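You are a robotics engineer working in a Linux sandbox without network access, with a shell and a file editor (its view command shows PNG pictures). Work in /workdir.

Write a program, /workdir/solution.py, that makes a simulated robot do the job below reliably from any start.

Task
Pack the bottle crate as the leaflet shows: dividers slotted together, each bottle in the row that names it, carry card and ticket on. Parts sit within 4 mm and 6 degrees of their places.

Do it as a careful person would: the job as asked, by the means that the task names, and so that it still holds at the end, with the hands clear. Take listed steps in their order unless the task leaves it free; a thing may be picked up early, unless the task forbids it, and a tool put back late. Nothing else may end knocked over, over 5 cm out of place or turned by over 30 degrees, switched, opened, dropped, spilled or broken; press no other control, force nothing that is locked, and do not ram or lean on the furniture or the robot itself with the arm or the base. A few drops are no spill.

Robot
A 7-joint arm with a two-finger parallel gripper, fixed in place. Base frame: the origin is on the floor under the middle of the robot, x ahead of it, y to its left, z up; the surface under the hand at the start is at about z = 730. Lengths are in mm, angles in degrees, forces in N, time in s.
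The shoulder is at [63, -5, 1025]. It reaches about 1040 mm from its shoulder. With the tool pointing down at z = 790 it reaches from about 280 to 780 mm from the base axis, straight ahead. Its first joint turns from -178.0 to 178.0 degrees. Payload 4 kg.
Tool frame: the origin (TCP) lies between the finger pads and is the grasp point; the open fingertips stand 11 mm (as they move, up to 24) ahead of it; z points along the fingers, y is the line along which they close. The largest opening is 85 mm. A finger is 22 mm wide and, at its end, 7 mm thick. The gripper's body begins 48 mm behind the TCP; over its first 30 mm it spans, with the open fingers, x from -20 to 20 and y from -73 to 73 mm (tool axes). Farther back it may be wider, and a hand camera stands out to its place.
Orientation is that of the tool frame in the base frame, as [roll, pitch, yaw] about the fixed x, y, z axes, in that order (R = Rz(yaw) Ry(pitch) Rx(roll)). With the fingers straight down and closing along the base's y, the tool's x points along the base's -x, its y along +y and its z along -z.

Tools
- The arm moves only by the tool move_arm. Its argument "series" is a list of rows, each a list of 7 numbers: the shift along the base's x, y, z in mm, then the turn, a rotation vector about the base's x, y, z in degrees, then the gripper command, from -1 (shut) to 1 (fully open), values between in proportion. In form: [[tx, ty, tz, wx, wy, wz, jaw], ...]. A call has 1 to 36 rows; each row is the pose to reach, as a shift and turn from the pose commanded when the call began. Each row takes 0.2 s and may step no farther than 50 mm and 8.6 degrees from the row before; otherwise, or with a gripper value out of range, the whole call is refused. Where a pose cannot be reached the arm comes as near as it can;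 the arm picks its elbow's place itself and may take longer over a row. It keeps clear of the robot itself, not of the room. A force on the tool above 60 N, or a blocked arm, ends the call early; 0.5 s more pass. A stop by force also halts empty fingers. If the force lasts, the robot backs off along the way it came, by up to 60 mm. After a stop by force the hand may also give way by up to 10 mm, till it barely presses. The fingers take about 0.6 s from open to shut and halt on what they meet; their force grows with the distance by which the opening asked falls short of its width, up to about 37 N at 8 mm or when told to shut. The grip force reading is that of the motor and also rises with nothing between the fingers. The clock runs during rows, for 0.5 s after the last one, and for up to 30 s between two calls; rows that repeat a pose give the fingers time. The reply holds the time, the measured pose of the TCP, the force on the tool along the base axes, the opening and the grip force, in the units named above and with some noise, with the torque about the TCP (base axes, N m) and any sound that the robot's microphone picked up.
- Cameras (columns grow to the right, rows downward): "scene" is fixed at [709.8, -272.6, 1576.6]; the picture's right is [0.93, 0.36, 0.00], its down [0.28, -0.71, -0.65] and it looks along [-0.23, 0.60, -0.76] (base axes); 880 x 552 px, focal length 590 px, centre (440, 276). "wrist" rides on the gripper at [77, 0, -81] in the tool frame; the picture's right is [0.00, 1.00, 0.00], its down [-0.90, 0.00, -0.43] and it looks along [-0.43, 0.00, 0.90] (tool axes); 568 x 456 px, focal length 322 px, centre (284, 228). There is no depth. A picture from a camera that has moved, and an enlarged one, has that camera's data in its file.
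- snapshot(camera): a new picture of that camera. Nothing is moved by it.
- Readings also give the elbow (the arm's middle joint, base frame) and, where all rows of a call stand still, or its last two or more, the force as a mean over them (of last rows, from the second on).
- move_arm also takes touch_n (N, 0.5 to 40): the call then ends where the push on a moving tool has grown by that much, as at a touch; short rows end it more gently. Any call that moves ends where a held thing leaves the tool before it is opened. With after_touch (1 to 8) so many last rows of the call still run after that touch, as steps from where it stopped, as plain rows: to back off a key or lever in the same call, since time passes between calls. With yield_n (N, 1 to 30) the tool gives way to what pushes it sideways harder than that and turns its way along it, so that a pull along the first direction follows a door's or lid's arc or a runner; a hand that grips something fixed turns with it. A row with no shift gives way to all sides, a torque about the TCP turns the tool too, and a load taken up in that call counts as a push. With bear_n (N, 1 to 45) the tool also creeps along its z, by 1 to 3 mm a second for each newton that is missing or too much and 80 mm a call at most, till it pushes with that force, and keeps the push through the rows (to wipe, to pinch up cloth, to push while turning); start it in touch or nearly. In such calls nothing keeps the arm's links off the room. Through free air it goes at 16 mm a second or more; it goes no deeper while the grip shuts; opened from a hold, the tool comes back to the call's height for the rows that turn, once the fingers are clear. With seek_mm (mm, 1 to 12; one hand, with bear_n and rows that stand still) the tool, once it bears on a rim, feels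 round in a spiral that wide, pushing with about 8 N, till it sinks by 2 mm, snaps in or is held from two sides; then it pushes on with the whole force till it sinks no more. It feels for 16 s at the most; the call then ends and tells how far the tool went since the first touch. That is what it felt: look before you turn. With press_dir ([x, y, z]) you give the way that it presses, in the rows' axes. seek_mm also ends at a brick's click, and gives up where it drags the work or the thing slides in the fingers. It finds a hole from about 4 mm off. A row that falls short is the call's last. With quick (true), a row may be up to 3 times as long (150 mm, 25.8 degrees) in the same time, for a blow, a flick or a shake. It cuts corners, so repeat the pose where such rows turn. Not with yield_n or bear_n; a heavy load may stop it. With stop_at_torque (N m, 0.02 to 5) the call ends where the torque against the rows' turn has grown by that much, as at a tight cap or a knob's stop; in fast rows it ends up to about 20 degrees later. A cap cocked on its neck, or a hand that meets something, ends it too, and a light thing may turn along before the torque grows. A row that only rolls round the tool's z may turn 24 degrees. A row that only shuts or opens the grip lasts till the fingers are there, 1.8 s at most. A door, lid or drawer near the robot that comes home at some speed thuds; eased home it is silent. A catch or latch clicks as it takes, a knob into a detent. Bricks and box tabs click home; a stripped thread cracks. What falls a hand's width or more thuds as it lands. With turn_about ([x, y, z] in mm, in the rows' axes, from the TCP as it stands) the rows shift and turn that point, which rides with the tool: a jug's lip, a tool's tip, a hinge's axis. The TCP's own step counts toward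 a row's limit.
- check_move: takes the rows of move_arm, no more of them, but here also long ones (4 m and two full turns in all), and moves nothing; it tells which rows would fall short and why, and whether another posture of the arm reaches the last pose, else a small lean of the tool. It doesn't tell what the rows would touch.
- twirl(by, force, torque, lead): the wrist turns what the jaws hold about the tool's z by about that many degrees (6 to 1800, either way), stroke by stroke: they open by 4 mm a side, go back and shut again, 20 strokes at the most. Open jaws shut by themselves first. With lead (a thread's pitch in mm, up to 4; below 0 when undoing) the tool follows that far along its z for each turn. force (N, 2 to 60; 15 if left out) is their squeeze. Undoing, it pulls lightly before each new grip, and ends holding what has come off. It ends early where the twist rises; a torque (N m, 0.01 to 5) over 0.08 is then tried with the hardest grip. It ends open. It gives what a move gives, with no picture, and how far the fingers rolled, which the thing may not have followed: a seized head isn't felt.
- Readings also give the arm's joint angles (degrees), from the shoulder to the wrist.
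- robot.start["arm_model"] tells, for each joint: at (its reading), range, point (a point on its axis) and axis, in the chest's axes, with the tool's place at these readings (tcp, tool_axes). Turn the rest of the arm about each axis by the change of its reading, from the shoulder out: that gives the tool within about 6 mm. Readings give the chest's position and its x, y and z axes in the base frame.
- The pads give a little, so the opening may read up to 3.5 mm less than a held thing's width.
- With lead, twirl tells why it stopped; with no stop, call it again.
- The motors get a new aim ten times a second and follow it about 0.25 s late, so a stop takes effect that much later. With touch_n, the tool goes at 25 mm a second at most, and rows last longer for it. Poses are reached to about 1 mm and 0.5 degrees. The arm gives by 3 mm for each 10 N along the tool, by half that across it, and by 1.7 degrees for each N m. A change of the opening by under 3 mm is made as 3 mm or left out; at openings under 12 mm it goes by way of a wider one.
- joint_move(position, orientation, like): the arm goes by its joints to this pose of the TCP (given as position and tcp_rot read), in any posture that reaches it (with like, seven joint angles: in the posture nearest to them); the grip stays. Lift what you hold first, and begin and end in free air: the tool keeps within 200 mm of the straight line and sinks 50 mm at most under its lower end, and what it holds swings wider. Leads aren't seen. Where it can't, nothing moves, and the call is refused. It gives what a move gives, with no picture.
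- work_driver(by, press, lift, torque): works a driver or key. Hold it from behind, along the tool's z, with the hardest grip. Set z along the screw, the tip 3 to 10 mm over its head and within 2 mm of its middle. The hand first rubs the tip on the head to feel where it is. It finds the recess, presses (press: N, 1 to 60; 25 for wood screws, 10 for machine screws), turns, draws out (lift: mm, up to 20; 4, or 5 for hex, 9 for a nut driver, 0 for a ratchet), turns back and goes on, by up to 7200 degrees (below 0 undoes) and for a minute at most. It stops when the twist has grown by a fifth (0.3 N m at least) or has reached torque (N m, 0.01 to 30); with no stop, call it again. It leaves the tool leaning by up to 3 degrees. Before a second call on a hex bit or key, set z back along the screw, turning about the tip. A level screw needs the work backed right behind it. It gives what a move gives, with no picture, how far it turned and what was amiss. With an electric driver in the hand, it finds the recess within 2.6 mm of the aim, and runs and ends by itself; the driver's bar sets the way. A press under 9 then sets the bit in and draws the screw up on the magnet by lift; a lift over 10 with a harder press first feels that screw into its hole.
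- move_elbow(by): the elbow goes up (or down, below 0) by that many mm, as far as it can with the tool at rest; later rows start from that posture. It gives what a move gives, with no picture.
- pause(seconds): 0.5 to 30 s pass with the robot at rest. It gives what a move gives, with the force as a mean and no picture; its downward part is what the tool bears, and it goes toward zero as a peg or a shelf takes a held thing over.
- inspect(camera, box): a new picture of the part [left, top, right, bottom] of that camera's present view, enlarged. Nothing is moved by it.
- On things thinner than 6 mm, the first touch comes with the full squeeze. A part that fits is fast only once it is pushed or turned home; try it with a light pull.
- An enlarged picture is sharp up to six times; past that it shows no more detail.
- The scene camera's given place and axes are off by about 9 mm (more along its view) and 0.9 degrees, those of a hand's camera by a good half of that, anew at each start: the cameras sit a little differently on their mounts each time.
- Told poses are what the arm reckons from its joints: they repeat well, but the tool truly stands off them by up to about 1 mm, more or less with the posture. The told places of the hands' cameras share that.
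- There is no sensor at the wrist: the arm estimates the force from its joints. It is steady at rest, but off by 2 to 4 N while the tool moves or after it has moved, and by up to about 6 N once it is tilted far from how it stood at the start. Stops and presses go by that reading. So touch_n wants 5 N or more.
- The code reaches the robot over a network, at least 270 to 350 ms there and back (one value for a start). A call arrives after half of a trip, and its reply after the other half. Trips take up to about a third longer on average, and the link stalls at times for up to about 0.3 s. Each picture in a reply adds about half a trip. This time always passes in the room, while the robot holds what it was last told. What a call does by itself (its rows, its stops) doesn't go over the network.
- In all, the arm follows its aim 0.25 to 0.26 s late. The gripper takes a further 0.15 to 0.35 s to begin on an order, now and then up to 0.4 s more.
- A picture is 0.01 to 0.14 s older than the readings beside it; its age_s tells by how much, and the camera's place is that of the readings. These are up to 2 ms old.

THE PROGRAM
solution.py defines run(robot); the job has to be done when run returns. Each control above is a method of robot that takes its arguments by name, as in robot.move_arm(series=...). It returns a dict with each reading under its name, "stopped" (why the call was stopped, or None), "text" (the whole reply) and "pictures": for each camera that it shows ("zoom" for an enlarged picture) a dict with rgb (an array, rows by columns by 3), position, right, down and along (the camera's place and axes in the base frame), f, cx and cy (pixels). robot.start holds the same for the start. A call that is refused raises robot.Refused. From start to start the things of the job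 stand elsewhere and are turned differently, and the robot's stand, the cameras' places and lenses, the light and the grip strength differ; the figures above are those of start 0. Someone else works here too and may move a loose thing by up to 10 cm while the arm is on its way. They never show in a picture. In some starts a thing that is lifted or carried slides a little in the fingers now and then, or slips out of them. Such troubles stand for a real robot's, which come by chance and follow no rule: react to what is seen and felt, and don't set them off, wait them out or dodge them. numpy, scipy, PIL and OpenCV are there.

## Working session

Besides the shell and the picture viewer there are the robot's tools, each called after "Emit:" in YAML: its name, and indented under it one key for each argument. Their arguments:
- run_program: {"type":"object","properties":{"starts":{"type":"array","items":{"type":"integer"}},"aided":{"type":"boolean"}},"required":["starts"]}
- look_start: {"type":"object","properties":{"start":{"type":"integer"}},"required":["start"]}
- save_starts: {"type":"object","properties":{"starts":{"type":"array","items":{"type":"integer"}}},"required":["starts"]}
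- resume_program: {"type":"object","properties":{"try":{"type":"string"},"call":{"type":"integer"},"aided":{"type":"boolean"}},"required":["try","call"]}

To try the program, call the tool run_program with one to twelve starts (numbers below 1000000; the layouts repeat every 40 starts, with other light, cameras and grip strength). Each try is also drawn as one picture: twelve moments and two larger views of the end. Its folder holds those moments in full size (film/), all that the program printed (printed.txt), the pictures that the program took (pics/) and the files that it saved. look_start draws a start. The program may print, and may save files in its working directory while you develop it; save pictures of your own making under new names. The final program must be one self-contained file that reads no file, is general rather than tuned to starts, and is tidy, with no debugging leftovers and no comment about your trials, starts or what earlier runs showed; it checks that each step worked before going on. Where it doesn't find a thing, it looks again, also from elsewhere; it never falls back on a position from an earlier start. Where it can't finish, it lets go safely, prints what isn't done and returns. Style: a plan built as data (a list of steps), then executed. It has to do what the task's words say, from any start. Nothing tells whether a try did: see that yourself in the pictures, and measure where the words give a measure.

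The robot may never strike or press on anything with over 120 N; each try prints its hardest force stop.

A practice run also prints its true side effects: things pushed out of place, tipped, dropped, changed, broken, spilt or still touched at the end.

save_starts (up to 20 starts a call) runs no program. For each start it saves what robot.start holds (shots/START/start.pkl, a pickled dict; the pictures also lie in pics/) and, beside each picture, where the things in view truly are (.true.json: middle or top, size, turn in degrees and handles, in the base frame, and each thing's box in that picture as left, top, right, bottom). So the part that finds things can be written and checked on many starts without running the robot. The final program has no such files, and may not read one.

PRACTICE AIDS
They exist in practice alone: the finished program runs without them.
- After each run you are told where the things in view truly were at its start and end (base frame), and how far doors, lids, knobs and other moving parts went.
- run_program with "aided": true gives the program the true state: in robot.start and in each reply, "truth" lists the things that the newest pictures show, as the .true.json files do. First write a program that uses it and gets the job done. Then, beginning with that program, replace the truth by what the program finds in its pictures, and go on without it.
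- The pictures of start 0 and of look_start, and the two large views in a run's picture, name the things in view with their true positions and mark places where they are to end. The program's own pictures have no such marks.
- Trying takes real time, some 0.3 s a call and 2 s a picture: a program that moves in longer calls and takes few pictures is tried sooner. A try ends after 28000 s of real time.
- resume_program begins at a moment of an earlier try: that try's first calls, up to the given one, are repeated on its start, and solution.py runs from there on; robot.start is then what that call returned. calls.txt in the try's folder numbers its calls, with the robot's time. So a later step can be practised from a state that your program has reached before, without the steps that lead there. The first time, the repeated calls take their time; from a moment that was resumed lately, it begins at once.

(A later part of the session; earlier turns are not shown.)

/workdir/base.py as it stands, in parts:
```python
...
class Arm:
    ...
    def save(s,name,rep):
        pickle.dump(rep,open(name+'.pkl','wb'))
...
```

Emit:
run_program:
  starts: [241,245,242,283,248,250,255,257,240,256,254,249]
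  aided: true

```text
start 241: the program ran to its end; ended at 800 s after 355 calls; force stops 0; side effects: none; picture: runs/051_start241/film.png
truly, at the start (base frame, mm): bottle crate middle [248.0, 454.0, 780.0], turned -45.0 degrees; short divider middle [-93.0, 571.0, 767.0], turned -45.0 degrees; short divider middle [-69.0, 595.0, 767.0], turned -45.0 degrees; short divider middle [-45.0, 619.0, 767.0], turned -45.0 degrees; long divider middle [11.0, 612.0, 767.0], turned -45.0 degrees; long divider middle [35.0, 636.0, 767.0], turned -45.0 degrees; carry card middle [109.0, 711.0, 765.0], turned -45.0 degrees; round ticket middle [30.0, 497.0, 756.0], turned -45.0 degrees; small olive oil bottle middle [495.0, 262.0, 792.0], turned -146.0 degrees; small olive oil bottle middle [442.0, 89.0, 792.0], turned 29.0 degrees; small olive oil bottle middle [491.0, 378.0, 792.0], turned -72.0 degrees; small vinegar bottle middle [438.0, 205.0, 792.0], turned 103.0 degrees; small vinegar bottle middle [322.0, 209.0, 792.0], turned -45.0 degrees; small vinegar bottle middle [612.0, 258.0, 792.0], turned 2.0 degrees; small date syrup bottle middle [498.0, 145.0, 792.0], turned 140.0 degrees; small date syrup bottle middle [555.0, 202.0, 792.0], turned -109.0 degrees
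truly, at the end (base frame, mm): bottle crate middle [249.0, 454.0, 780.0], turned -45.0 degrees; short divider middle [252.0, 458.0, 769.0], turned -136.0 degrees; short divider middle [217.0, 493.0, 769.0], turned -136.0 degrees; short divider middle [288.0, 422.0, 769.0], turned -135.0 degrees; long divider middle [235.0, 440.0, 769.0], turned -45.0 degrees; carry card middle [252.0, 457.0, 861.0], turned -45.0 degrees; round ticket middle [191.0, 397.0, 756.0], turned -45.0 degrees; small olive oil bottle middle [200.0, 510.0, 794.0], turned -56.0 degrees; small olive oil bottle middle [235.0, 545.0, 794.0], turned 149.0 degrees; small olive oil bottle middle [164.0, 476.0, 794.0], turned 18.0 degrees; small vinegar bottle middle [234.0, 475.0, 794.0], turned -153.0 degrees; small vinegar bottle middle [271.0, 509.0, 794.0], turned 45.0 degrees; small vinegar bottle middle [200.0, 442.0, 794.0], turned -44.0 degrees; small date syrup bottle middle [272.0, 438.0, 794.0], turned -9.0 degrees; small date syrup bottle middle [235.0, 404.0, 794.0], turned 55.0 degrees; small rose water bottle middle [305.0, 403.0, 794.0], turned 155.0 degrees
The crate is packed.

start 245: the program ran to its end; ended at 798 s after 355 calls; force stops 0; side effects: none; picture: runs/051_start245/film.png
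truly, at the start (base frame, mm): bottle crate middle [262.0, 433.0, 780.0], turned -50.0 degrees; short divider middle [-112.0, 571.0, 767.0], turned -43.0 degrees; short divider middle [-89.0, 596.0, 767.0], turned -43.0 degrees; short divider middle [-66.0, 621.0, 767.0], turned -43.0 degrees; long divider middle [-10.0, 615.0, 767.0], turned -43.0 degrees; long divider middle [13.0, 640.0, 767.0], turned -43.0 degrees; carry card middle [85.0, 717.0, 765.0], turned -43.0 degrees; round ticket middle [13.0, 500.0, 756.0], turned -43.0 degrees; small olive oil bottle middle [495.0, 262.0, 792.0], turned -146.0 degrees; small olive oil bottle middle [442.0, 89.0, 792.0], turned 29.0 degrees; small olive oil bottle middle [491.0, 378.0, 792.0], turned -72.0 degrees; small vinegar bottle middle [438.0, 205.0, 792.0], turned 103.0 degrees; small vinegar bottle middle [322.0, 209.0, 792.0], turned -45.0 degrees; small vinegar bottle middle [612.0, 258.0, 792.0], turned 2.0 degrees; small date syrup bottle middle [498.0, 145.0, 792.0], turned 140.0 degrees; small date syrup bottle middle [555.0, 202.0, 792.0], turned -109.0 degrees
truly, at the end (base frame, mm): bottle crate middle [263.0, 434.0, 780.0], turned -51.0 degrees; short divider middle [266.0, 436.0, 769.0], turned -141.0 degrees; short divider middle [235.0, 475.0, 769.0], turned -140.0 degrees; short divider middle [298.0, 398.0, 769.0], turned -141.0 degrees; long divider middle [286.0, 452.0, 769.0], turned -51.0 degrees; long divider middle [247.0, 420.0, 769.0], turned -51.0 degrees; carry card middle [265.0, 436.0, 861.0], turned -51.0 degrees; round ticket middle [200.0, 382.0, 756.0], turned -51.0 degrees; small olive oil bottle middle [219.0, 493.0, 794.0], turned -62.0 degrees; small olive oil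 bottle middle [259.0, 526.0, 794.0], turned 144.0 degrees; small olive oil bottle middle [180.0, 462.0, 794.0], turned 12.0 degrees; small vinegar bottle middle [251.0, 455.0, 794.0], turned -157.0 degrees; small vinegar bottle middle [290.0, 487.0, 794.0], turned 39.0 degrees; small vinegar bottle middle [212.0, 425.0, 794.0], turned 102.0 degrees; small date syrup bottle middle [321.0, 449.0, 794.0], turned -121.0 degrees; small date syrup bottle middle [284.0, 416.0, 794.0], turned -9.0 degrees
The crate is packed.

start 242: the program ran to its end; ended at 814 s after 356 calls; force stops 0; side effects: none; picture: runs/051_start242/film.png
truly, at the start (base frame, mm): bottle crate middle [325.0, 361.0, 780.0], turned -50.0 degrees; short divider middle [-20.0, 485.0, 767.0], turned -47.0 degrees; short divider middle [5.0, 508.0, 767.0], turned -47.0 degrees; short divider middle [30.0, 531.0, 767.0], turned -47.0 degrees; long divider middle [86.0, 522.0, 767.0], turned -47.0 degrees; long divider middle [111.0, 545.0, 767.0], turned -47.0 degrees; carry card middle [188.0, 617.0, 765.0], turned -47.0 degrees; round ticket middle [101.0, 406.0, 756.0], turned -47.0 degrees; small olive oil bottle middle [601.0, 156.0, 792.0], turned -146.0 degrees; small olive oil bottle middle [548.0, -17.0, 792.0], turned 29.0 degrees; small olive oil bottle middle [597.0, 272.0, 792.0], turned -72.0 degrees; small vinegar bottle middle [544.0, 99.0, 792.0], turned 103.0 degrees; small vinegar bottle middle [428.0, 103.0, 792.0], turned -45.0 degrees; small vinegar bottle middle [718.0, 152.0, 792.0], turned 2.0 degrees; small date syrup bottle middle [605.0, 39.0, 792.0], turned 140.0 degrees; small date syrup bottle middle [661.0, 96.0, 792.0], turned -109.0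 degrees
truly, at the end (base frame, mm): bottle crate middle [325.0, 361.0, 780.0], turned -50.0 degrees; short divider middle [328.0, 364.0, 769.0], turned -140.0 degrees; short divider middle [295.0, 403.0, 769.0], turned -140.0 degrees; short divider middle [360.0, 326.0, 769.0], turned -140.0 degrees; long divider middle [347.0, 380.0, 769.0], turned -50.0 degrees; long divider middle [309.0, 348.0, 769.0], turned -50.0 degrees; carry card middle [328.0, 364.0, 861.0], turned -50.0 degrees; round ticket middle [263.0, 307.0, 756.0], turned -50.0 degrees; small olive oil bottle middle [280.0, 422.0, 794.0], turned -46.0 degrees; small olive oil bottle middle [318.0, 454.0, 794.0], turned 159.0 degrees; small olive oil bottle middle [243.0, 389.0, 794.0], turned 28.0 degrees; small vinegar bottle middle [313.0, 383.0, 794.0], turned -142.0 degrees; small vinegar bottle middle [352.0, 415.0, 794.0], turned 55.0 degrees; small vinegar bottle middle [274.0, 351.0, 794.0], turned 118.0 degrees; small date syrup bottle middle [345.0, 345.0, 794.0], turned 6.0 degrees; small date syrup bottle middle [307.0, 313.0, 794.0], turned 65.0 degrees
The crate is packed.

start 283: the program ran to its end; ended at 817 s after 356 calls; force stops 0; side effects: none; picture: runs/051_start283/film.png
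truly, at the start (base frame, mm): bottle crate middle [399.0, 315.0, 780.0], turned -52.0 degrees; short divider middle [4.0, 457.0, 767.0], turned -44.0 degrees; short divider middle [27.0, 481.0, 767.0], turned -44.0 degrees; short divider middle [51.0, 506.0, 767.0], turned -44.0 degrees; long divider middle [107.0, 499.0, 767.0], turned -44.0 degrees; long divider middle [131.0, 524.0, 767.0], turned -44.0 degrees; carry card middle [204.0, 600.0, 765.0], turned -44.0 degrees; round ticket middle [128.0, 384.0, 756.0], turned -44.0 degrees; small olive oil bottle middle [636.0, 120.0, 792.0], turned -146.0 degrees; small olive oil bottle middle [583.0, -53.0, 792.0], turned 29.0 degrees; small olive oil bottle middle [633.0, 237.0, 792.0], turned -72.0 degrees; small vinegar bottle middle [580.0, 64.0, 792.0], turned 103.0 degrees; small vinegar bottle middle [463.0, 67.0, 792.0], turned -45.0 degrees; small vinegar bottle middle [753.0, 117.0, 792.0], turned 2.0 degrees; small date syrup bottle middle [640.0, 4.0, 792.0], turned 140.0 degrees; small date syrup bottle middle [696.0, 60.0, 792.0], turned -109.0 degrees
truly, at the end (base frame, mm): bottle crate middle [398.0, 315.0, 780.0], turned -52.0 degrees; short divider middle [401.0, 317.0, 769.0], turned -142.0 degrees; short divider middle [370.0, 356.0, 769.0], turned -142.0 degrees; short divider middle [432.0, 278.0, 769.0], turned -142.0 degrees; long divider middle [420.0, 333.0, 769.0], turned -52.0 degrees; long divider middle [381.0, 302.0, 769.0], turned -52.0 degrees; carry card middle [401.0, 317.0, 861.0], turned -52.0 degrees; round ticket middle [334.0, 264.0, 756.0], turned 128.0 degrees; small olive oil bottle middle [355.0, 375.0, 794.0], turned -33.0 degrees; small olive oil bottle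 middle [394.0, 407.0, 794.0], turned 157.0 degrees; small olive oil bottle middle [316.0, 345.0, 794.0], turned 26.0 degrees; small vinegar bottle middle [385.0, 336.0, 794.0], turned -144.0 degrees; small vinegar bottle middle [424.0, 368.0, 794.0], turned 69.0 degrees; small vinegar bottle middle [345.0, 306.0, 794.0], turned 116.0 degrees; small date syrup bottle middle [455.0, 328.0, 794.0], turned -107.0 degrees; small date syrup bottle middle [417.0, 298.0, 794.0], turned 4.0 degrees
The crate is packed.

start 248: the program ran to its end; ended at 996 s after 431 calls; force stops 0; side effects: none; picture: runs/051_start248/film.png
truly, at the start (base frame, mm): bottle crate middle [319.0, 431.0, 780.0], turned -67.0 degrees; short divider middle [-33.0, 567.0, 767.0], turned -45.0 degrees; short divider middle [-9.0, 591.0, 767.0], turned -45.0 degrees; short divider middle [14.0, 615.0, 767.0], turned -45.0 degrees; long divider middle [70.0, 608.0, 767.0], turned -45.0 degrees; long divider middle [94.0, 632.0, 767.0], turned -45.0 degrees; carry card middle [168.0, 708.0, 765.0], turned -45.0 degrees; round ticket middle [90.0, 493.0, 756.0], turned -45.0 degrees; small olive oil bottle middle [566.0, 262.0, 792.0], turned -146.0 degrees; small olive oil bottle middle [513.0, 89.0, 792.0], turned 29.0 degrees; small olive oil bottle middle [562.0, 379.0, 792.0], turned -72.0 degrees; small vinegar bottle middle [509.0, 205.0, 792.0], turned 103.0 degrees; small vinegar bottle middle [392.0, 209.0, 792.0], turned -45.0 degrees; small vinegar bottle middle [682.0, 258.0, 792.0], turned 2.0 degrees; small date syrup bottle middle [569.0, 145.0, 792.0], turned 140.0 degrees; small date syrup bottle middle [626.0, 202.0, 792.0], turned -109.0 degrees
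truly, at the end (base frame, mm): bottle crate middle [318.0, 431.0, 780.0], turned -67.0 degrees; short divider middle [321.0, 433.0, 769.0], turned -157.0 degrees; short divider middle [302.0, 479.0, 769.0], turned -157.0 degrees; short divider middle [341.0, 386.0, 769.0], turned -157.0 degrees; long divider middle [345.0, 442.0, 769.0], turned -67.0 degrees; long divider middle [299.0, 423.0, 769.0], turned -67.0 degrees; carry card middle [322.0, 433.0, 861.0], turned -67.0 degrees; round ticket middle [243.0, 399.0, 756.0], turned -67.0 degrees; small olive oil bottle middle [293.0, 502.0, 794.0], turned -59.0 degrees; small olive oil bottle middle [338.0, 521.0, 794.0], turned 127.0 degrees; small olive oil bottle middle [247.0, 482.0, 794.0], turned -4.0 degrees; small vinegar bottle middle [313.0, 456.0, 794.0], turned -174.0 degrees; small vinegar bottle middle [359.0, 475.0, 794.0], turned 23.0 degrees; small vinegar bottle middle [267.0, 436.0, 794.0], turned 81.0 degrees; small date syrup bottle middle [377.0, 429.0, 794.0], turned -137.0 degrees; small date syrup bottle middle [331.0, 410.0, 794.0], turned -26.0 degrees
long divider: stopped in row 4: the held thing left the tool; the commanded pose is now the measured one
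rose water: stopped in row 6: the held thing left the tool; the commanded pose is now the measured one
The crate is packed.

start 250: the program ran to its end; ended at 959 s after 428 calls; force stops 0; side effects: none; picture: runs/051_start250/film.png
truly, at the start (base frame, mm): bottle crate middle [330.0, 507.0, 780.0], turned -48.0 degrees; short divider middle [-70.0, 662.0, 767.0], turned -45.0 degrees; short divider middle [-45.0, 686.0, 767.0], turned -45.0 degrees; short divider middle [-21.0, 710.0, 767.0], turned -45.0 degrees; long divider middle [35.0, 702.0, 767.0], turned -45.0 degrees; long divider middle [59.0, 726.0, 767.0], turned -45.0 degrees; carry card middle [134.0, 801.0, 765.0], turned -45.0 degrees; round ticket middle [53.0, 587.0, 756.0], turned -45.0 degrees; small olive oil bottle middle [566.0, 333.0, 792.0], turned -146.0 degrees; small olive oil bottle middle [513.0, 159.0, 792.0], turned 29.0 degrees; small olive oil bottle middle [562.0, 449.0, 792.0], turned -72.0 degrees; small vinegar bottle middle [509.0, 276.0, 792.0], turned 103.0 degrees; small vinegar bottle middle [392.0, 279.0, 792.0], turned -45.0 degrees; small vinegar bottle middle [682.0, 329.0, 792.0], turned 2.0 degrees; small date syrup bottle middle [569.0, 216.0, 792.0], turned 140.0 degrees; small date syrup bottle middle [626.0, 272.0, 792.0], turned -109.0 degrees
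truly, at the end (base frame, mm): bottle crate middle [330.0, 508.0, 780.0], turned -48.0 degrees; short divider middle [334.0, 511.0, 769.0], turned -138.0 degrees; short divider middle [300.0, 548.0, 769.0], turned -138.0 degrees; short divider middle [368.0, 474.0, 769.0], turned -138.0 degrees; long divider middle [352.0, 528.0, 769.0], turned -48.0 degrees; long divider middle [315.0, 494.0, 769.0], turned -48.0 degrees; carry card middle [334.0, 511.0, 861.0], turned -48.0 degrees; round ticket middle [270.0, 453.0, 756.0], turned -48.0 degrees; small olive oil bottle middle [283.0, 564.0, 794.0], turned -59.0 degrees; small olive oil bottle middle [321.0, 599.0, 794.0], turned 131.0 degrees; small olive oil bottle middle [247.0, 532.0, 794.0], turned 15.0 degrees; small vinegar bottle middle [318.0, 528.0, 794.0], turned -170.0 degrees; small vinegar bottle middle [281.0, 495.0, 794.0], turned 104.0 degrees; small date syrup bottle middle [389.0, 525.0, 794.0], turned -118.0 degrees; small date syrup bottle middle [351.0, 492.0, 794.0], turned -7.0 degrees; small date syrup bottle middle [314.0, 458.0, 794.0], turned 53.0 degrees
rose water: stopped in row 5: the held thing left the tool; the commanded pose is now the measured one
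ticket: stopped in row 6: the held thing left the tool; the commanded pose is now the measured one
The crate is packed.

start 255: the program ran to its end; ended at 833 s after 367 calls; force stops 0; side effects: none; picture: runs/051_start255/film.png
truly, at the start (base frame, mm): bottle crate middle [430.0, -23.0, 780.0], turned -83.0 degrees; short divider middle [274.0, 378.0, 767.0], turned -91.0 degrees; short divider middle [308.0, 377.0, 767.0], turned -91.0 degrees; short divider middle [342.0, 377.0, 767.0], turned -91.0 degrees; long divider middle [376.0, 331.0, 767.0], turned -91.0 degrees; long divider middle [410.0, 331.0, 767.0], turned -91.0 degrees; carry card middle [516.0, 329.0, 765.0], turned -91.0 degrees; round ticket middle [306.0, 237.0, 756.0], turned -91.0 degrees; small olive oil bottle middle [485.0, -315.0, 792.0], turned 169.0 degrees; small olive oil bottle middle [325.0, -400.0, 792.0], turned -16.0 degrees; small olive oil bottle middle [565.0, -230.0, 792.0], turned -117.0 degrees; small vinegar bottle middle [405.0, -315.0, 792.0], turned 58.0 degrees; small vinegar bottle middle [325.0, -230.0, 792.0], turned -90.0 degrees; small vinegar bottle middle [565.0, -400.0, 792.0], turned -43.0 degrees; small date syrup bottle middle [405.0, -400.0, 792.0], turned 95.0 degrees; small date syrup bottle middle [485.0, -400.0, 792.0], turned -154.0 degrees
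truly, at the end (base frame, mm): bottle crate middle [430.0, -22.0, 780.0], turned -83.0 degrees; short divider middle [434.0, -21.0, 769.0], turned -173.0 degrees; short divider middle [428.0, 28.0, 769.0], turned -173.0 degrees; short divider middle [441.0, -71.0, 769.0], turned -173.0 degrees; long divider middle [459.0, -18.0, 769.0], turned -83.0 degrees; long divider middle [410.0, -24.0, 769.0], turned -83.0 degrees; carry card middle [435.0, -21.0, 861.0], turned -83.0 degrees; round ticket middle [350.0, -32.0, 756.0], turned -83.0 degrees; small olive oil bottle middle [425.0, 53.0, 794.0], turned -94.0 degrees; small olive oil bottle middle [476.0, 59.0, 794.0], turned 81.0 degrees; small olive oil bottle middle [377.0, 47.0, 794.0], turned -20.0 degrees; small vinegar bottle middle [432.0, 4.0, 794.0], turned 95.0 degrees; small vinegar bottle middle [482.0, 10.0, 794.0], turned -53.0 degrees; small vinegar bottle middle [383.0, -3.0, 794.0], turned -6.0 degrees; small date syrup bottle middle [489.0, -41.0, 794.0], turned 132.0 degrees; small date syrup bottle middle [439.0, -46.0, 794.0], turned -132.0 degrees
The crate is packed.

start 257: the program ran to its end; ended at 816 s after 359 calls; force stops 0; side effects: none; picture: runs/051_start257/film.png
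truly, at the start (base frame, mm): bottle crate middle [456.0, 120.0, 780.0], turned -82.0 degrees; short divider middle [277.0, 470.0, 767.0], turned -89.0 degrees; short divider middle [311.0, 471.0, 767.0], turned -89.0 degrees; short divider middle [345.0, 472.0, 767.0], turned -89.0 degrees; long divider middle [380.0, 428.0, 767.0], turned -89.0 degrees; long divider middle [414.0, 429.0, 767.0], turned -89.0 degrees; carry card middle [520.0, 431.0, 765.0], turned -89.0 degrees; round ticket middle [314.0, 331.0, 756.0], turned -89.0 degrees; small olive oil bottle middle [485.0, -165.0, 792.0], turned 169.0 degrees; small olive oil bottle middle [325.0, -250.0, 792.0], turned -16.0 degrees; small olive oil bottle middle [565.0, -80.0, 792.0], turned -117.0 degrees; small vinegar bottle middle [405.0, -165.0, 792.0], turned 58.0 degrees; small vinegar bottle middle [325.0, -80.0, 792.0], turned -90.0 degrees; small vinegar bottle middle [565.0, -250.0, 792.0], turned -43.0 degrees; small date syrup bottle middle [405.0, -250.0, 792.0], turned 95.0 degrees; small date syrup bottle middle [485.0, -250.0, 792.0], turned -154.0 degrees
truly, at the end (base frame, mm): bottle crate middle [455.0, 120.0, 780.0], turned -82.0 degrees; short divider middle [459.0, 121.0, 769.0], turned -172.0 degrees; short divider middle [451.0, 170.0, 769.0], turned -172.0 degrees; short divider middle [467.0, 71.0, 769.0], turned -171.0 degrees; long divider middle [484.0, 125.0, 769.0], turned -82.0 degrees; long divider middle [434.0, 117.0, 769.0], turned -82.0 degrees; carry card middle [460.0, 121.0, 861.0], turned -82.0 degrees; round ticket middle [374.0, 108.0, 756.0], turned 98.0 degrees; small olive oil bottle middle [448.0, 196.0, 794.0], turned -93.0 degrees; small olive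 oil bottle middle [497.0, 202.0, 794.0], turned 82.0 degrees; small olive oil bottle middle [398.0, 188.0, 794.0], turned -19.0 degrees; small vinegar bottle middle [455.0, 145.0, 794.0], turned 156.0 degrees; small vinegar bottle middle [505.0, 152.0, 794.0], turned 8.0 degrees; small vinegar bottle middle [405.0, 139.0, 794.0], turned 55.0 degrees; small date syrup bottle middle [462.0, 96.0, 794.0], turned -56.0 degrees; small date syrup bottle middle [413.0, 87.0, 794.0], turned 19.0 degrees
The crate is packed.

start 240: the program ran to its end; ended at 797 s after 356 calls; force stops 0; side effects: none; picture: runs/051_start240/film.png
truly, at the start (base frame, mm): bottle crate middle [455.0, 392.0, 780.0], turned -57.0 degrees; short divider middle [108.0, 518.0, 767.0], turned -45.0 degrees; short divider middle [132.0, 542.0, 767.0], turned -45.0 degrees; short divider middle [156.0, 566.0, 767.0], turned -45.0 degrees; long divider middle [212.0, 559.0, 767.0], turned -45.0 degrees; long divider middle [236.0, 583.0, 767.0], turned -45.0 degrees; carry card middle [311.0, 658.0, 765.0], turned -45.0 degrees; round ticket middle [231.0, 443.0, 756.0], turned -45.0 degrees; small olive oil bottle middle [707.0, 191.0, 792.0], turned -146.0 degrees; small olive oil bottle middle [654.0, 18.0, 792.0], turned 29.0 degrees; small olive oil bottle middle [704.0, 308.0, 792.0], turned -72.0 degrees; small vinegar bottle middle [651.0, 134.0, 792.0], turned 103.0 degrees; small vinegar bottle middle [534.0, 138.0, 792.0], turned -45.0 degrees; small vinegar bottle middle [824.0, 187.0, 792.0], turned 2.0 degrees; small date syrup bottle middle [711.0, 74.0, 792.0], turned 140.0 degrees; small date syrup bottle middle [767.0, 131.0, 792.0], turned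 -109.0 degrees
truly, at the end (base frame, mm): bottle crate middle [456.0, 393.0, 780.0], turned -57.0 degrees; short divider middle [460.0, 396.0, 769.0], turned -148.0 degrees; short divider middle [433.0, 438.0, 769.0], turned -147.0 degrees; short divider middle [487.0, 354.0, 769.0], turned -147.0 degrees; long divider middle [481.0, 409.0, 769.0], turned -57.0 degrees; long divider middle [439.0, 382.0, 769.0], turned -57.0 degrees; carry card middle [460.0, 395.0, 861.0], turned -58.0 degrees; round ticket middle [387.0, 348.0, 756.0], turned -57.0 degrees; small olive oil bottle middle [421.0, 458.0, 794.0], turned -54.0 degrees; small olive oil bottle middle [463.0, 486.0, 794.0], turned 136.0 degrees; small olive oil bottle middle [378.0, 431.0, 794.0], turned 20.0 degrees; small vinegar bottle middle [448.0, 416.0, 794.0], turned -150.0 degrees; small vinegar bottle middle [489.0, 443.0, 794.0], turned 47.0 degrees; small vinegar bottle middle [405.0, 390.0, 794.0], turned 110.0 degrees; small date syrup bottle middle [517.0, 402.0, 794.0], turned -113.0 degrees; small date syrup bottle middle [475.0, 375.0, 794.0], turned -1.0 degrees
The crate is packed.

start 256: the program ran to its end; ended at 770 s after 355 calls; force stops 0; side effects: none; picture: runs/051_start256/film.png
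truly, at the start (base frame, mm): bottle crate middle [346.0, 384.0, 780.0], turned -41.0 degrees; short divider middle [-65.0, 525.0, 767.0], turned -46.0 degrees; short divider middle [-40.0, 548.0, 767.0], turned -46.0 degrees; short divider middle [-16.0, 572.0, 767.0], turned -46.0 degrees; long divider middle [40.0, 563.0, 767.0], turned -46.0 degrees; long divider middle [64.0, 587.0, 767.0], turned -46.0 degrees; carry card middle [140.0, 660.0, 765.0], turned -46.0 degrees; round ticket middle [57.0, 448.0, 756.0], turned -46.0 degrees; small olive oil bottle middle [566.0, 191.0, 792.0], turned -146.0 degrees; small olive oil bottle middle [513.0, 18.0, 792.0], turned 29.0 degrees; small olive oil bottle middle [562.0, 308.0, 792.0], turned -72.0 degrees; small vinegar bottle middle [509.0, 135.0, 792.0], turned 103.0 degrees; small vinegar bottle middle [392.0, 138.0, 792.0], turned -45.0 degrees; small vinegar bottle middle [682.0, 188.0, 792.0], turned 2.0 degrees; small date syrup bottle middle [569.0, 74.0, 792.0], turned 140.0 degrees; small date syrup bottle middle [626.0, 131.0, 792.0], turned -109.0 degrees
truly, at the end (base frame, mm): bottle crate middle [345.0, 383.0, 780.0], turned -41.0 degrees; short divider middle [348.0, 386.0, 769.0], turned -130.0 degrees; short divider middle [310.0, 419.0, 769.0], turned -131.0 degrees; short divider middle [386.0, 354.0, 769.0], turned -131.0 degrees; long divider middle [364.0, 405.0, 769.0], turned -41.0 degrees; long divider middle [332.0, 367.0, 769.0], turned -41.0 degrees; carry card middle [348.0, 387.0, 861.0], turned -41.0 degrees; round ticket middle [293.0, 322.0, 756.0], turned -41.0 degrees; small olive oil bottle middle [290.0, 435.0, 794.0], turned -36.0 degrees; small olive oil bottle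 middle [324.0, 473.0, 794.0], turned 153.0 degrees; small olive oil bottle middle [258.0, 396.0, 794.0], turned 23.0 degrees; small vinegar bottle middle [329.0, 401.0, 794.0], turned -148.0 degrees; small vinegar bottle middle [362.0, 440.0, 794.0], turned 64.0 degrees; small vinegar bottle middle [296.0, 364.0, 794.0], turned 112.0 degrees; small date syrup bottle middle [367.0, 370.0, 794.0], turned 16.0 degrees; small date syrup bottle middle [335.0, 332.0, 794.0], turned 74.0 degrees
The crate is packed.

start 254: the program ran to its end; ended at 807 s after 368 calls; force stops 0; side effects: none; picture: runs/051_start254/film.png
truly, at the start (base frame, mm): bottle crate middle [441.0, 57.0, 780.0], turned -80.0 degrees; short divider middle [286.0, 401.0, 767.0], turned -92.0 degrees; short divider middle [320.0, 400.0, 767.0], turned -92.0 degrees; short divider middle [354.0, 399.0, 767.0], turned -92.0 degrees; long divider middle [386.0, 352.0, 767.0], turned -92.0 degrees; long divider middle [420.0, 351.0, 767.0], turned -92.0 degrees; carry card middle [526.0, 347.0, 765.0], turned -92.0 degrees; round ticket middle [314.0, 260.0, 756.0], turned -92.0 degrees; small olive oil bottle middle [485.0, -265.0, 792.0], turned 169.0 degrees; small olive oil bottle middle [325.0, -350.0, 792.0], turned -16.0 degrees; small olive oil bottle middle [565.0, -180.0, 792.0], turned -117.0 degrees; small vinegar bottle middle [405.0, -265.0, 792.0], turned 58.0 degrees; small vinegar bottle middle [325.0, -180.0, 792.0], turned -90.0 degrees; small vinegar bottle middle [565.0, -350.0, 792.0], turned -43.0 degrees; small date syrup bottle middle [405.0, -350.0, 792.0], turned 95.0 degrees; small date syrup bottle middle [485.0, -350.0, 792.0], turned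 -154.0 degrees
truly, at the end (base frame, mm): bottle crate middle [441.0, 57.0, 780.0], turned -80.0 degrees; short divider middle [445.0, 58.0, 769.0], turned -170.0 degrees; short divider middle [437.0, 107.0, 769.0], turned -170.0 degrees; short divider middle [454.0, 9.0, 769.0], turned -170.0 degrees; long divider middle [470.0, 62.0, 769.0], turned -80.0 degrees; long divider middle [420.0, 54.0, 769.0], turned -80.0 degrees; carry card middle [445.0, 58.0, 861.0], turned -80.0 degrees; round ticket middle [360.0, 43.0, 756.0], turned -80.0 degrees; small olive oil bottle middle [432.0, 130.0, 794.0], turned -91.0 degrees; small olive oil bottle middle [482.0, 139.0, 794.0], turned 84.0 degrees; small olive oil bottle middle [382.0, 122.0, 794.0], turned -17.0 degrees; small vinegar bottle middle [440.0, 82.0, 794.0], turned 158.0 degrees; small vinegar bottle middle [490.0, 90.0, 794.0], turned 8.0 degrees; small vinegar bottle middle [392.0, 72.0, 794.0], turned 57.0 degrees; small date syrup bottle middle [450.0, 33.0, 794.0], turned -114.0 degrees; small date syrup bottle middle [399.0, 25.0, 794.0], turned -50.0 degrees
The crate is packed.

start 249: the program ran to its end; ended at 829 s after 378 calls; force stops 0; side effects: none; picture: runs/051_start249/film.png
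truly, at the start (base frame, mm): bottle crate middle [381.0, 371.0, 780.0], turned -24.0 degrees; short divider middle [31.0, 502.0, 767.0], turned -44.0 degrees; short divider middle [54.0, 526.0, 767.0], turned -44.0 degrees; short divider middle [78.0, 551.0, 767.0], turned -44.0 degrees; long divider middle [134.0, 544.0, 767.0], turned -44.0 degrees; long divider middle [158.0, 568.0, 767.0], turned -44.0 degrees; carry card middle [231.0, 644.0, 765.0], turned -44.0 degrees; round ticket middle [155.0, 429.0, 756.0], turned -44.0 degrees; small olive oil bottle middle [636.0, 191.0, 792.0], turned -146.0 degrees; small olive oil bottle middle [583.0, 18.0, 792.0], turned 29.0 degrees; small olive oil bottle middle [633.0, 308.0, 792.0], turned -72.0 degrees; small vinegar bottle middle [580.0, 134.0, 792.0], turned 103.0 degrees; small vinegar bottle middle [463.0, 138.0, 792.0], turned -45.0 degrees; small vinegar bottle middle [753.0, 187.0, 792.0], turned 2.0 degrees; small date syrup bottle middle [640.0, 74.0, 792.0], turned 140.0 degrees; small date syrup bottle middle [697.0, 131.0, 792.0], turned -109.0 degrees
truly, at the end (base frame, mm): bottle crate middle [381.0, 371.0, 780.0], turned -24.0 degrees; short divider middle [383.0, 374.0, 769.0], turned -114.0 degrees; short divider middle [337.0, 395.0, 769.0], turned -115.0 degrees; short divider middle [428.0, 354.0, 769.0], turned -114.0 degrees; long divider middle [393.0, 397.0, 769.0], turned -24.0 degrees; long divider middle [372.0, 352.0, 769.0], turned -24.0 degrees; carry card middle [383.0, 374.0, 861.0], turned -24.0 degrees; round ticket middle [348.0, 296.0, 756.0], turned 156.0 degrees; small olive oil bottle middle [315.0, 404.0, 794.0], turned -171.0 degrees; small olive oil bottle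 middle [335.0, 452.0, 794.0], turned 5.0 degrees; small olive oil bottle middle [295.0, 360.0, 794.0], turned -96.0 degrees; small vinegar bottle middle [360.0, 385.0, 794.0], turned 78.0 degrees; small vinegar bottle middle [379.0, 430.0, 794.0], turned -69.0 degrees; small vinegar bottle middle [340.0, 339.0, 794.0], turned -22.0 degrees; small date syrup bottle middle [426.0, 409.0, 794.0], turned 116.0 degrees; small date syrup bottle middle [406.0, 364.0, 794.0], turned -134.0 degrees
The crate is packed.
```

```bash
cd /workdir && python ev.py 051; grep '!!' runs/051*/log.txt | cut -c1-200; cat ev.py | head -60
```

```text
051_start240 15 worst b00:0.8,2.1,0 b01:1.4,1.6,0 b11:1.4,1.4,0 b20:0.7,1.7,0 tilt 0 yaw 1.0 rows True card [[-0.0, -0.8], [0.5, 0.0]]
051_start241 15 worst b12:-1.2,2.5,0 b21:2.6,0.5,0 b10:1.7,0.0,0 b02:-0.7,1.1,0 tilt 1 yaw 1.0 rows True card [[0.7, 0.5], [0.0, -0.2]]
051_start242 15 worst b20:-2.1,0.8,0 ticket:1.5,-0.7,0 S-1:-1.5,-0.4,0 b10:1.0,1.0,0 tilt 0 yaw 0.0 rows True card [[-0.4, -0.2]]
051_start245 15 worst b21:2.2,0.6,0 b01:1.5,-1.5,0 b02:1.0,-1.3,0 card:-0.3,-1.6,0 tilt 0 yaw 1.0 rows True card [[-0.4, -0.2], [-0.3, -1.6]]
051_start248 15 worst S+0:-0.7,-0.9,0 S+1:0.4,-0.8,0 b20:-0.1,-0.9,0 b21:-0.6,-0.6,0 tilt 0 yaw 0.0 rows True card [[-0.3, 0.1]]
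051_start249 15 worst b01:1.3,-1.1,-0 b10:-0.8,-1.3,-0 b20:0.7,-1.4,-0 b02:0.9,0.6,-0 tilt 0 yaw 1.0 rows True card [[0.2, 0.1], [0.6, -0.8]]
051_start250 15 worst b01:1.9,-1.9,0 b11:2.1,0.1,0 b20:1.8,0.8,0 b12:1.9,0.5,0 tilt 0 yaw 0.0 rows True card [[-0.2, -0.2], [0.4, 0.6]]
051_start254 15 worst b20:-0.5,-1.9,0 b12:1.7,-0.1,0 b01:1.5,-0.6,0 b02:0.7,-1.2,0 tilt 0 yaw 0.0 rows True card [[-1.4, -1.1], [-0.3, -0.3]]
051_start255 15 worst b20:1.0,1.8,0 b21:-0.1,1.6,0 b02:0.1,1.4,0 b12:0.4,1.3,0 tilt 0 yaw 0.0 rows True card [[0.5, -0.4], [-0.4, 0.7]]
051_start256 15 worst b02:0.8,-1.7,0 b11:1.1,-1.3,0 ticket:0.8,1.3,0 b01:-0.6,-1.2,0 tilt 0 yaw 1.0 rows True card [[-0.4, 0.6]]
051_start257 15 worst b12:-0.8,-1.3,0 b01:-1.2,-0.8,0 b00:-0.4,-1.4,0 b02:-0.3,-1.4,0 tilt 0 yaw 1.0 rows True card [[-0.4, -0.3], [-0.3, 0.7]]
051_start283 15 worst b01:1.2,-1.3,0 b12:-0.5,-1.7,0 b11:0.4,-1.7,0 b10:-0.8,-1.3,0 tilt 0 yaw 0.0 rows True card [[0.3, -0.8]]
runs/051_start240/log.txt:[356 796s] !! The crate is packed.
runs/051_start241/log.txt:[355 800s] !! The crate is packed.
runs/051_start242/log.txt:[356 814s] !! The crate is packed.
runs/051_start245/log.txt:[355 797s] !! The crate is packed.
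runs/051_start248/log.txt:[45 149s] !! long divider: stopped in row 4: the held thing left the tool; the commanded pose is now the measured one
runs/051_start248/log.txt:[319 761s] !! rose water: stopped in row 6: the held thing left the tool; the commanded pose is now the measured one
runs/051_start248/log.txt:[431 995s] !! The crate is packed.
runs/051_start249/log.txt:[378 828s] !! The crate is packed.
runs/051_start250/log.txt:[268 629s] !! rose water: stopped in row 5: the held thing left the tool; the commanded pose is now the measured one
runs/051_start250/log.txt:[364 842s] !! ticket: stopped in row 6: the held thing left the tool; the commanded pose is now the measured one
runs/051_start250/log.txt:[428 958s] !! The crate is packed.
runs/051_start254/log.txt:[368 806s] !! The crate is packed.
runs/051_start255/log.txt:[367 832s] !! The crate is packed.
runs/051_start256/log.txt:[355 769s] !! The crate is packed.
runs/051_start257/log.txt:[359 816s] !! The crate is packed.
runs/051_start283/log.txt:[356 816s] !! The crate is packed.
import sys,glob,pickle,numpy as np
from lib import *
def rel(T):
    cr=[t for t in T if 'crate' in t['name']]
    if not cr: return None
    c=truthpose(cr[0]); out={}
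    for t in T:
        p=apply(inv(c),t['centre'])
        if 'crate' in t['name'] or abs(p[0])>110 or abs(p[1])>100: continue
        n=t['name']; yaw=wrap(t['yaw']-cr[0]['yaw'],90)
        if 'small' in n: 
            i=int(np.argmin(np.abs(np.array(ROWS)-p[0]))); j=int(np.argmin(np.abs(np.array(CELLS)-p[1]))); out[f'b{i}{j}']=(p-[ROWS[i],CELLS[j],64],t['tilt'],0,n.split()[1]==list(TINTS)[i].split()[0])
        elif 'long' in n: out['L%+d'%np.sign(p[1])]=(p-[0,25*np.sign(p[1]),39],t['tilt'],yaw,True)
        elif 'short' in n: k=round(p[0]/50); out['S%+d'%k]=(p-[50*k,0,39],t['tilt'],yaw,True)
        elif 'card' in n: out['card']=(p-[0,0,131],t['tilt'],yaw,True)
        else: out['ticket']=(p-[0,-85.9,26],t['tilt'],yaw,True)
    return out
if __name__=='__main__':
  for r in sorted(sum([glob.glob(f'runs/{a}*') for a in sys.argv[1:]],[])):
    d=pickle.load(open(r+'/data.pkl','rb')); last={}; cards=[]
    for e in d['log']:
        o=rel(e['truth'] or [])
        if o:
            last.update(o)
            if 'card' in o and abs(o['card'][0][2])<3 and (not cards or norm(cards[-1]-o['card'][0])>0.5): cards.append(o['card'][0])
    if not last: continue
    w=sorted(((norm(v[0]),k) for k,v in last.items()),reverse=True)
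    print(r[5:],len(last),'worst',' '.join(f'{k}:{last[k][0][0]:.1f},{last[k][0][1]:.1f},{last[k][0][2]:.0f}' for n,k in w[:4]),'tilt',max(v[1] for v in last.values()),'yaw',max(abs(v[2]) for v in last.values()),'rows',all(v[3] for v in last.values()),'card',[c[:2].round(1).tolist() for c in cards])
```

```bash
cd /workdir && sed -n 270,342p src/f_job.py
```

```text
    def pick_up(self, known, thing, grasp, grip):
        """From just above a thing: go down, grip it and lift it."""
        if self.arm.feel(thing.pose @ grasp, touch=8) > 3:
            raise Trouble("the fingers met something")
        self.arm.grip(0)
        self.loose = [other for other in self.loose if other is not known]
        self.held, self.grip = thing, grip
        along = (grasp @ inv(self.arm.pose) @ thing.pose)[0, 3]
        self.hold = inv(grasp) @ shift(along)      # the jaws square it and centre it
        self.check_grip()
        self.arm.line(shift(z=25) @ self.arm.aim, step=6)
        self.check_grip()
        self.rise()
        self.check_grip()

    def holds(self):
        return self.held is not None and 0.55 * self.grip.width < self.arm.width < self.grip.width + 2.5

    def check_grip(self):
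        if not self.holds():
            raise Trouble("it is not in the fingers")

    def check_hold(self, view):
        """Allow for the held thing having slid or pivoted in the fingers. A plate, seen edge on, doesn't show it."""
        self.check_grip()
        shape, pose = self.held.shape, view.tool @ self.hold
        if shape in PLATES:
            return
        still = fit([view], shape, pose, free=(0, 2, 1), span=(1.0, 2.0, 1.0))
        moved = fit([view], shape, pose, free=(0, 2, 4, 1), span=(5.0, 16.0, 12.0), pivot=inv(self.hold)[2, 3])
        sunk = (inv(pose) @ still.pose)[2, 3]
        if moved.support > max(0.65, still.support + 0.12):
            change = inv(pose) @ moved.pose
            self.hold = self.hold @ shift(y=-change[1, 3]) @ change
        elif still.support > 0.75 and abs(sunk) > 3:
            self.hold = self.hold @ shift(z=sunk)

    # ---- standing a fallen bottle up

    def note_spots(self):
        """A bottle can stand where bottles stand now, and midway between the clips of the short dividers."""
        self.spots = [thing.pose for thing in self.loose if thing.shape is BOTTLE]
        shorts = [thing.pose[:3, 3] for thing in self.loose if thing.shape is SHORT]
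        if len(shorts) == 3:
            self.spots.append(shift(*np.mean(shorts, axis=0)))

    def relief(self, but=None):
        front = ring(300, 0, 12, *self.arm.shoulder[:2])[:, :3]
        things = [thing for thing in [self.crate] + self.loose if thing is not but]
        return Relief(things, np.vstack([front] + [spot[:3, 3] for spot in self.spots]))

    def free_spots(self):
        relief = self.relief()
        return [spot for spot in self.spots if relief.clearance(apply(spot, ring(30, 1, 16)[:, :3])) > 0]

    def awkwardness(self, tool, grip, relief):
        """A cost for working at a fallen bottle with the tool at this pose."""
        room = min(relief.clearance(apply(tool, FINGER_POINTS[grip])) + 12, relief.clearance(apply(tool, HAND_POINTS)))
        ends = (tool, shift(z=CARRY) @ tool)
        lean, cramp = 180 - tilt_of(tool), max(0.0, 420 - min(map(self.arm.stretch, ends)))
        crowding = 25 * max(0.0, 16 - room) + max(0.0, 40 - room) / 2
        return crowding + (lean / 8) ** 2 + lean * cramp / 100 + self.arm.effort(*ends)

    def places_for(self, grasp, grip, relief):
        """Where a bottle that is gripped so can be stood: pairs of a cost and the bottle's pose, the best first."""
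        places = [spot @ turn(z=yaw) for spot in self.free_spots() for yaw in range(0, 360, 20)]
        options = [(self.awkwardness(place @ grasp, grip, relief), place) for place in places]
        return sorted((option for option in options if option[0] < AWKWARD), key=lambda option: option[0])

    def choose_righting(self, bottle, known):
        """How to grip a fallen bottle so that the hand is clear of everything, there and where it is stood up.

        Returns the bottle with its x along the hand's, the tool's pose in its frame and the grip; or None.
```

```bash
cd /workdir && ls runs/051_start283/ runs/051_start283/film; ls runs/051_start283/pics | tail -12; ls runs/051_start242/pics | tail -8; ls
```

```text
runs/051_start283/:
calls.txt
data.pkl
film
film.png
log.txt
pics
printed.txt
solution.py

runs/051_start283/film:
00_0s.png
01_26s.png
02_61s.png
03_147s.png
04_185s.png
05_234s.png
06_279s.png
07_349s.png
08_440s.png
09_546s.png
10_677s.png
11_817s.png
388_wrist.json
388_wrist.png
389_wrist.json
389_wrist.png
392_wrist.json
392_wrist.png
394_wrist.json
394_wrist.png
396_wrist.json
396_wrist.png
398_wrist.json
398_wrist.png
392_wrist.json
392_wrist.png
394_wrist.json
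394_wrist.png
396_wrist.json
396_wrist.png
398_wrist.json
398_wrist.png
__pycache__
b1.py
b2.py
b3.py
b4.py
b5.py
b6.py
b7.py
b8.py
b9.py
base.py
cal0.py
chk.py
collect.py
crate0.py
data.py
dev.py
edit.py
ev.py
final.py
geo.py
grip0.py
lib.py
mk.sh
mont.py
ortho0.py
p35.py
p36.py
p37.py
p38.py
p39.py
p40.py
p41.py
p43.py
p44.py
p45.py
p46.py
p47.py
pics
prof.py
proto.py
proto2.py
reach0.py
res.py
runs
sh.py
shots
show.py
solution.py
src
src_v020
src_v025
src_v034
src_v043
start0
t1.py
t10.py
t11.py
t12.py
t13.py
t14.py
t15.py
t16.py
t2.py
t20.py
t21.py
t22.py
t23.py
t24.py
t25.py
t26.py
t27.py
t28.py
t29.py
t3.py
t30.py
t31.py
t32.py
t33.py
t34.py
t35.py
t36.py
t37.py
t4.py
t40.py
t41.py
t42.py
t43.py
t44.py
t45.py
t46.py
t5.py
t50.py
t51.py
t52.py
t53.py
t54.py
t55.py
t56.py
t57.py
t58.py
t6.py
t7.py
t8.py
t9.py
tmp
```

```bash
cd /workdir && python - <<'E'
from PIL import Image
import glob
ims=[]
for r in ('051_start283','051_start242'):
    fs=sorted(glob.glob(f'runs/{r}/pics/*_wrist.png'))
    for f in fs[-3:-1]:
        ims.append(Image.open(f).convert('RGB'))
W,H=ims[0].size
m=Image.new('RGB',(2*W,2*H))
for i,im in enumerate(ims): m.paste(im,((i%2)*W,(i//2)*H))
m.save('tmp/tick.png')
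E
```

```text
(no output)
```

View /workdir/tmp/tick.png

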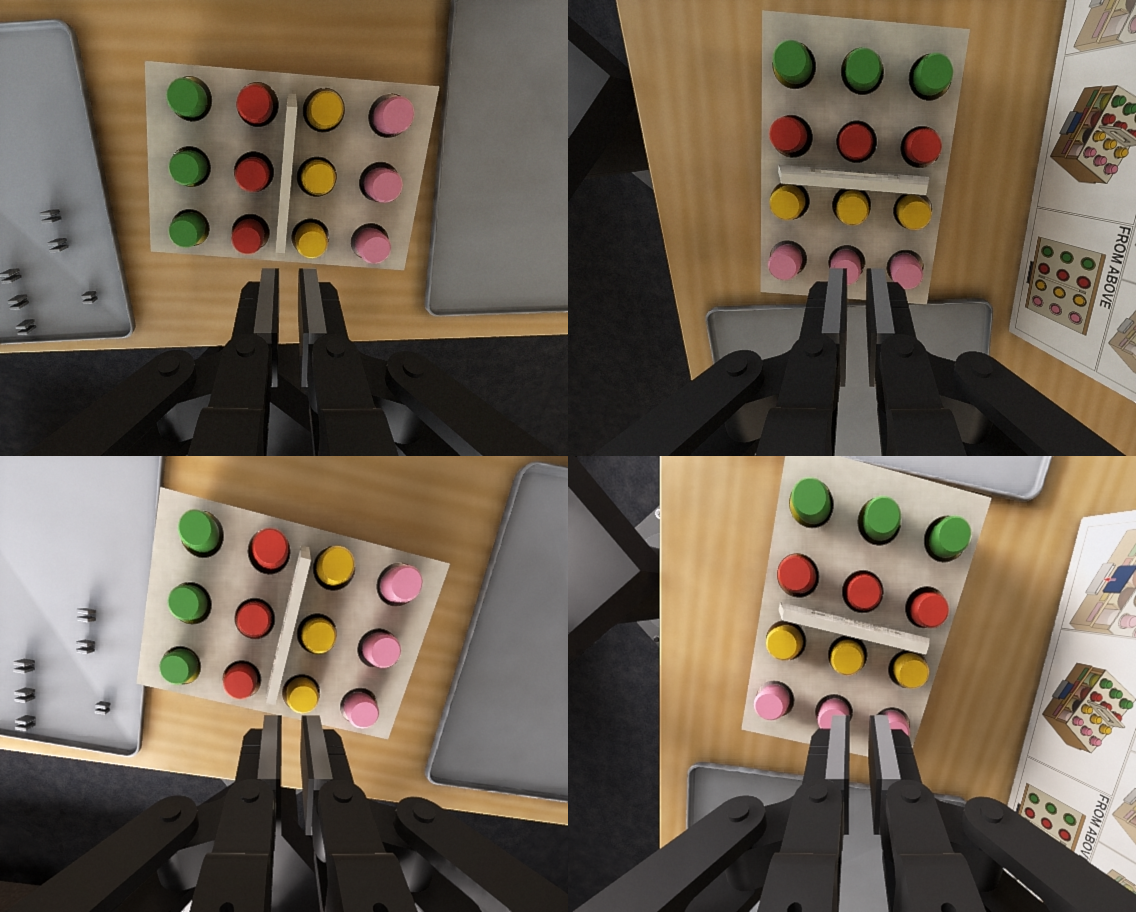

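View /workdir/runs/051_start283/film.png

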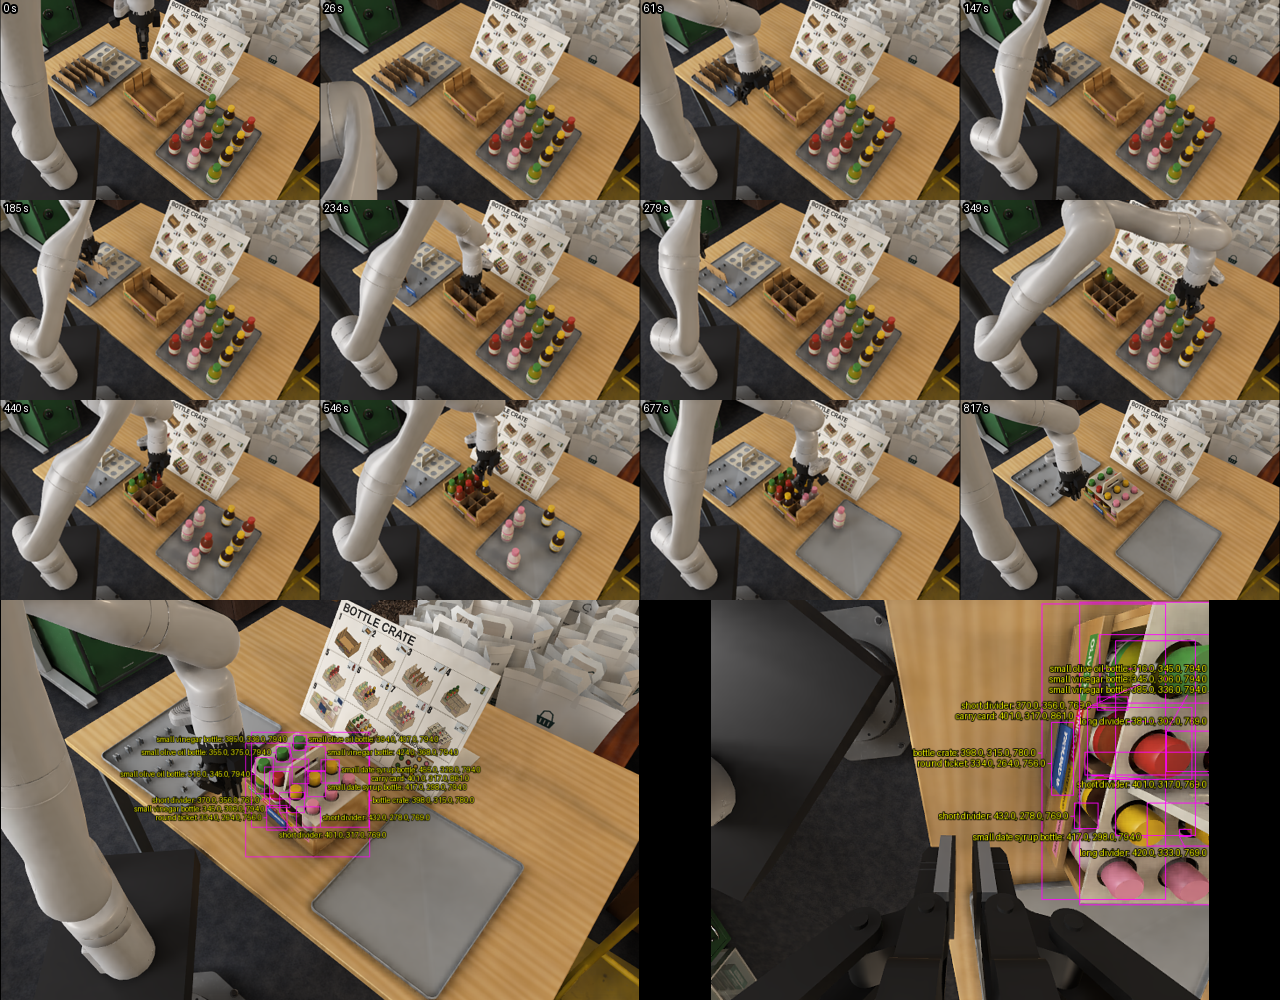

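```bash
cd /workdir && python - <<'E'
from PIL import Image
import glob, numpy as np
ims=[]
for r in ('051_start283','051_start242','051_start257','051_start254'):
    f=sorted(glob.glob(f'runs/{r}/pics/*_wrist.png'))[-1]
    im=Image.open(f).convert('RGB'); a=np.asarray(im).astype(int)
    m=(a[...,2]-a[...,0]>40)
    ys,xs=np.nonzero(m); cx,cy=int(np.median(xs)),int(np.median(ys))
    ims.append(im.crop((cx-50,cy-75,cx+50,cy+75)).resize((300,450),Image.LANCZOS))
m=Image.new('RGB',(1200,450))
for i,im in enumerate(ims): m.paste(im,(i*300,0))
m.save('tmp/tick.png')
E
```

```text
(no output)
```

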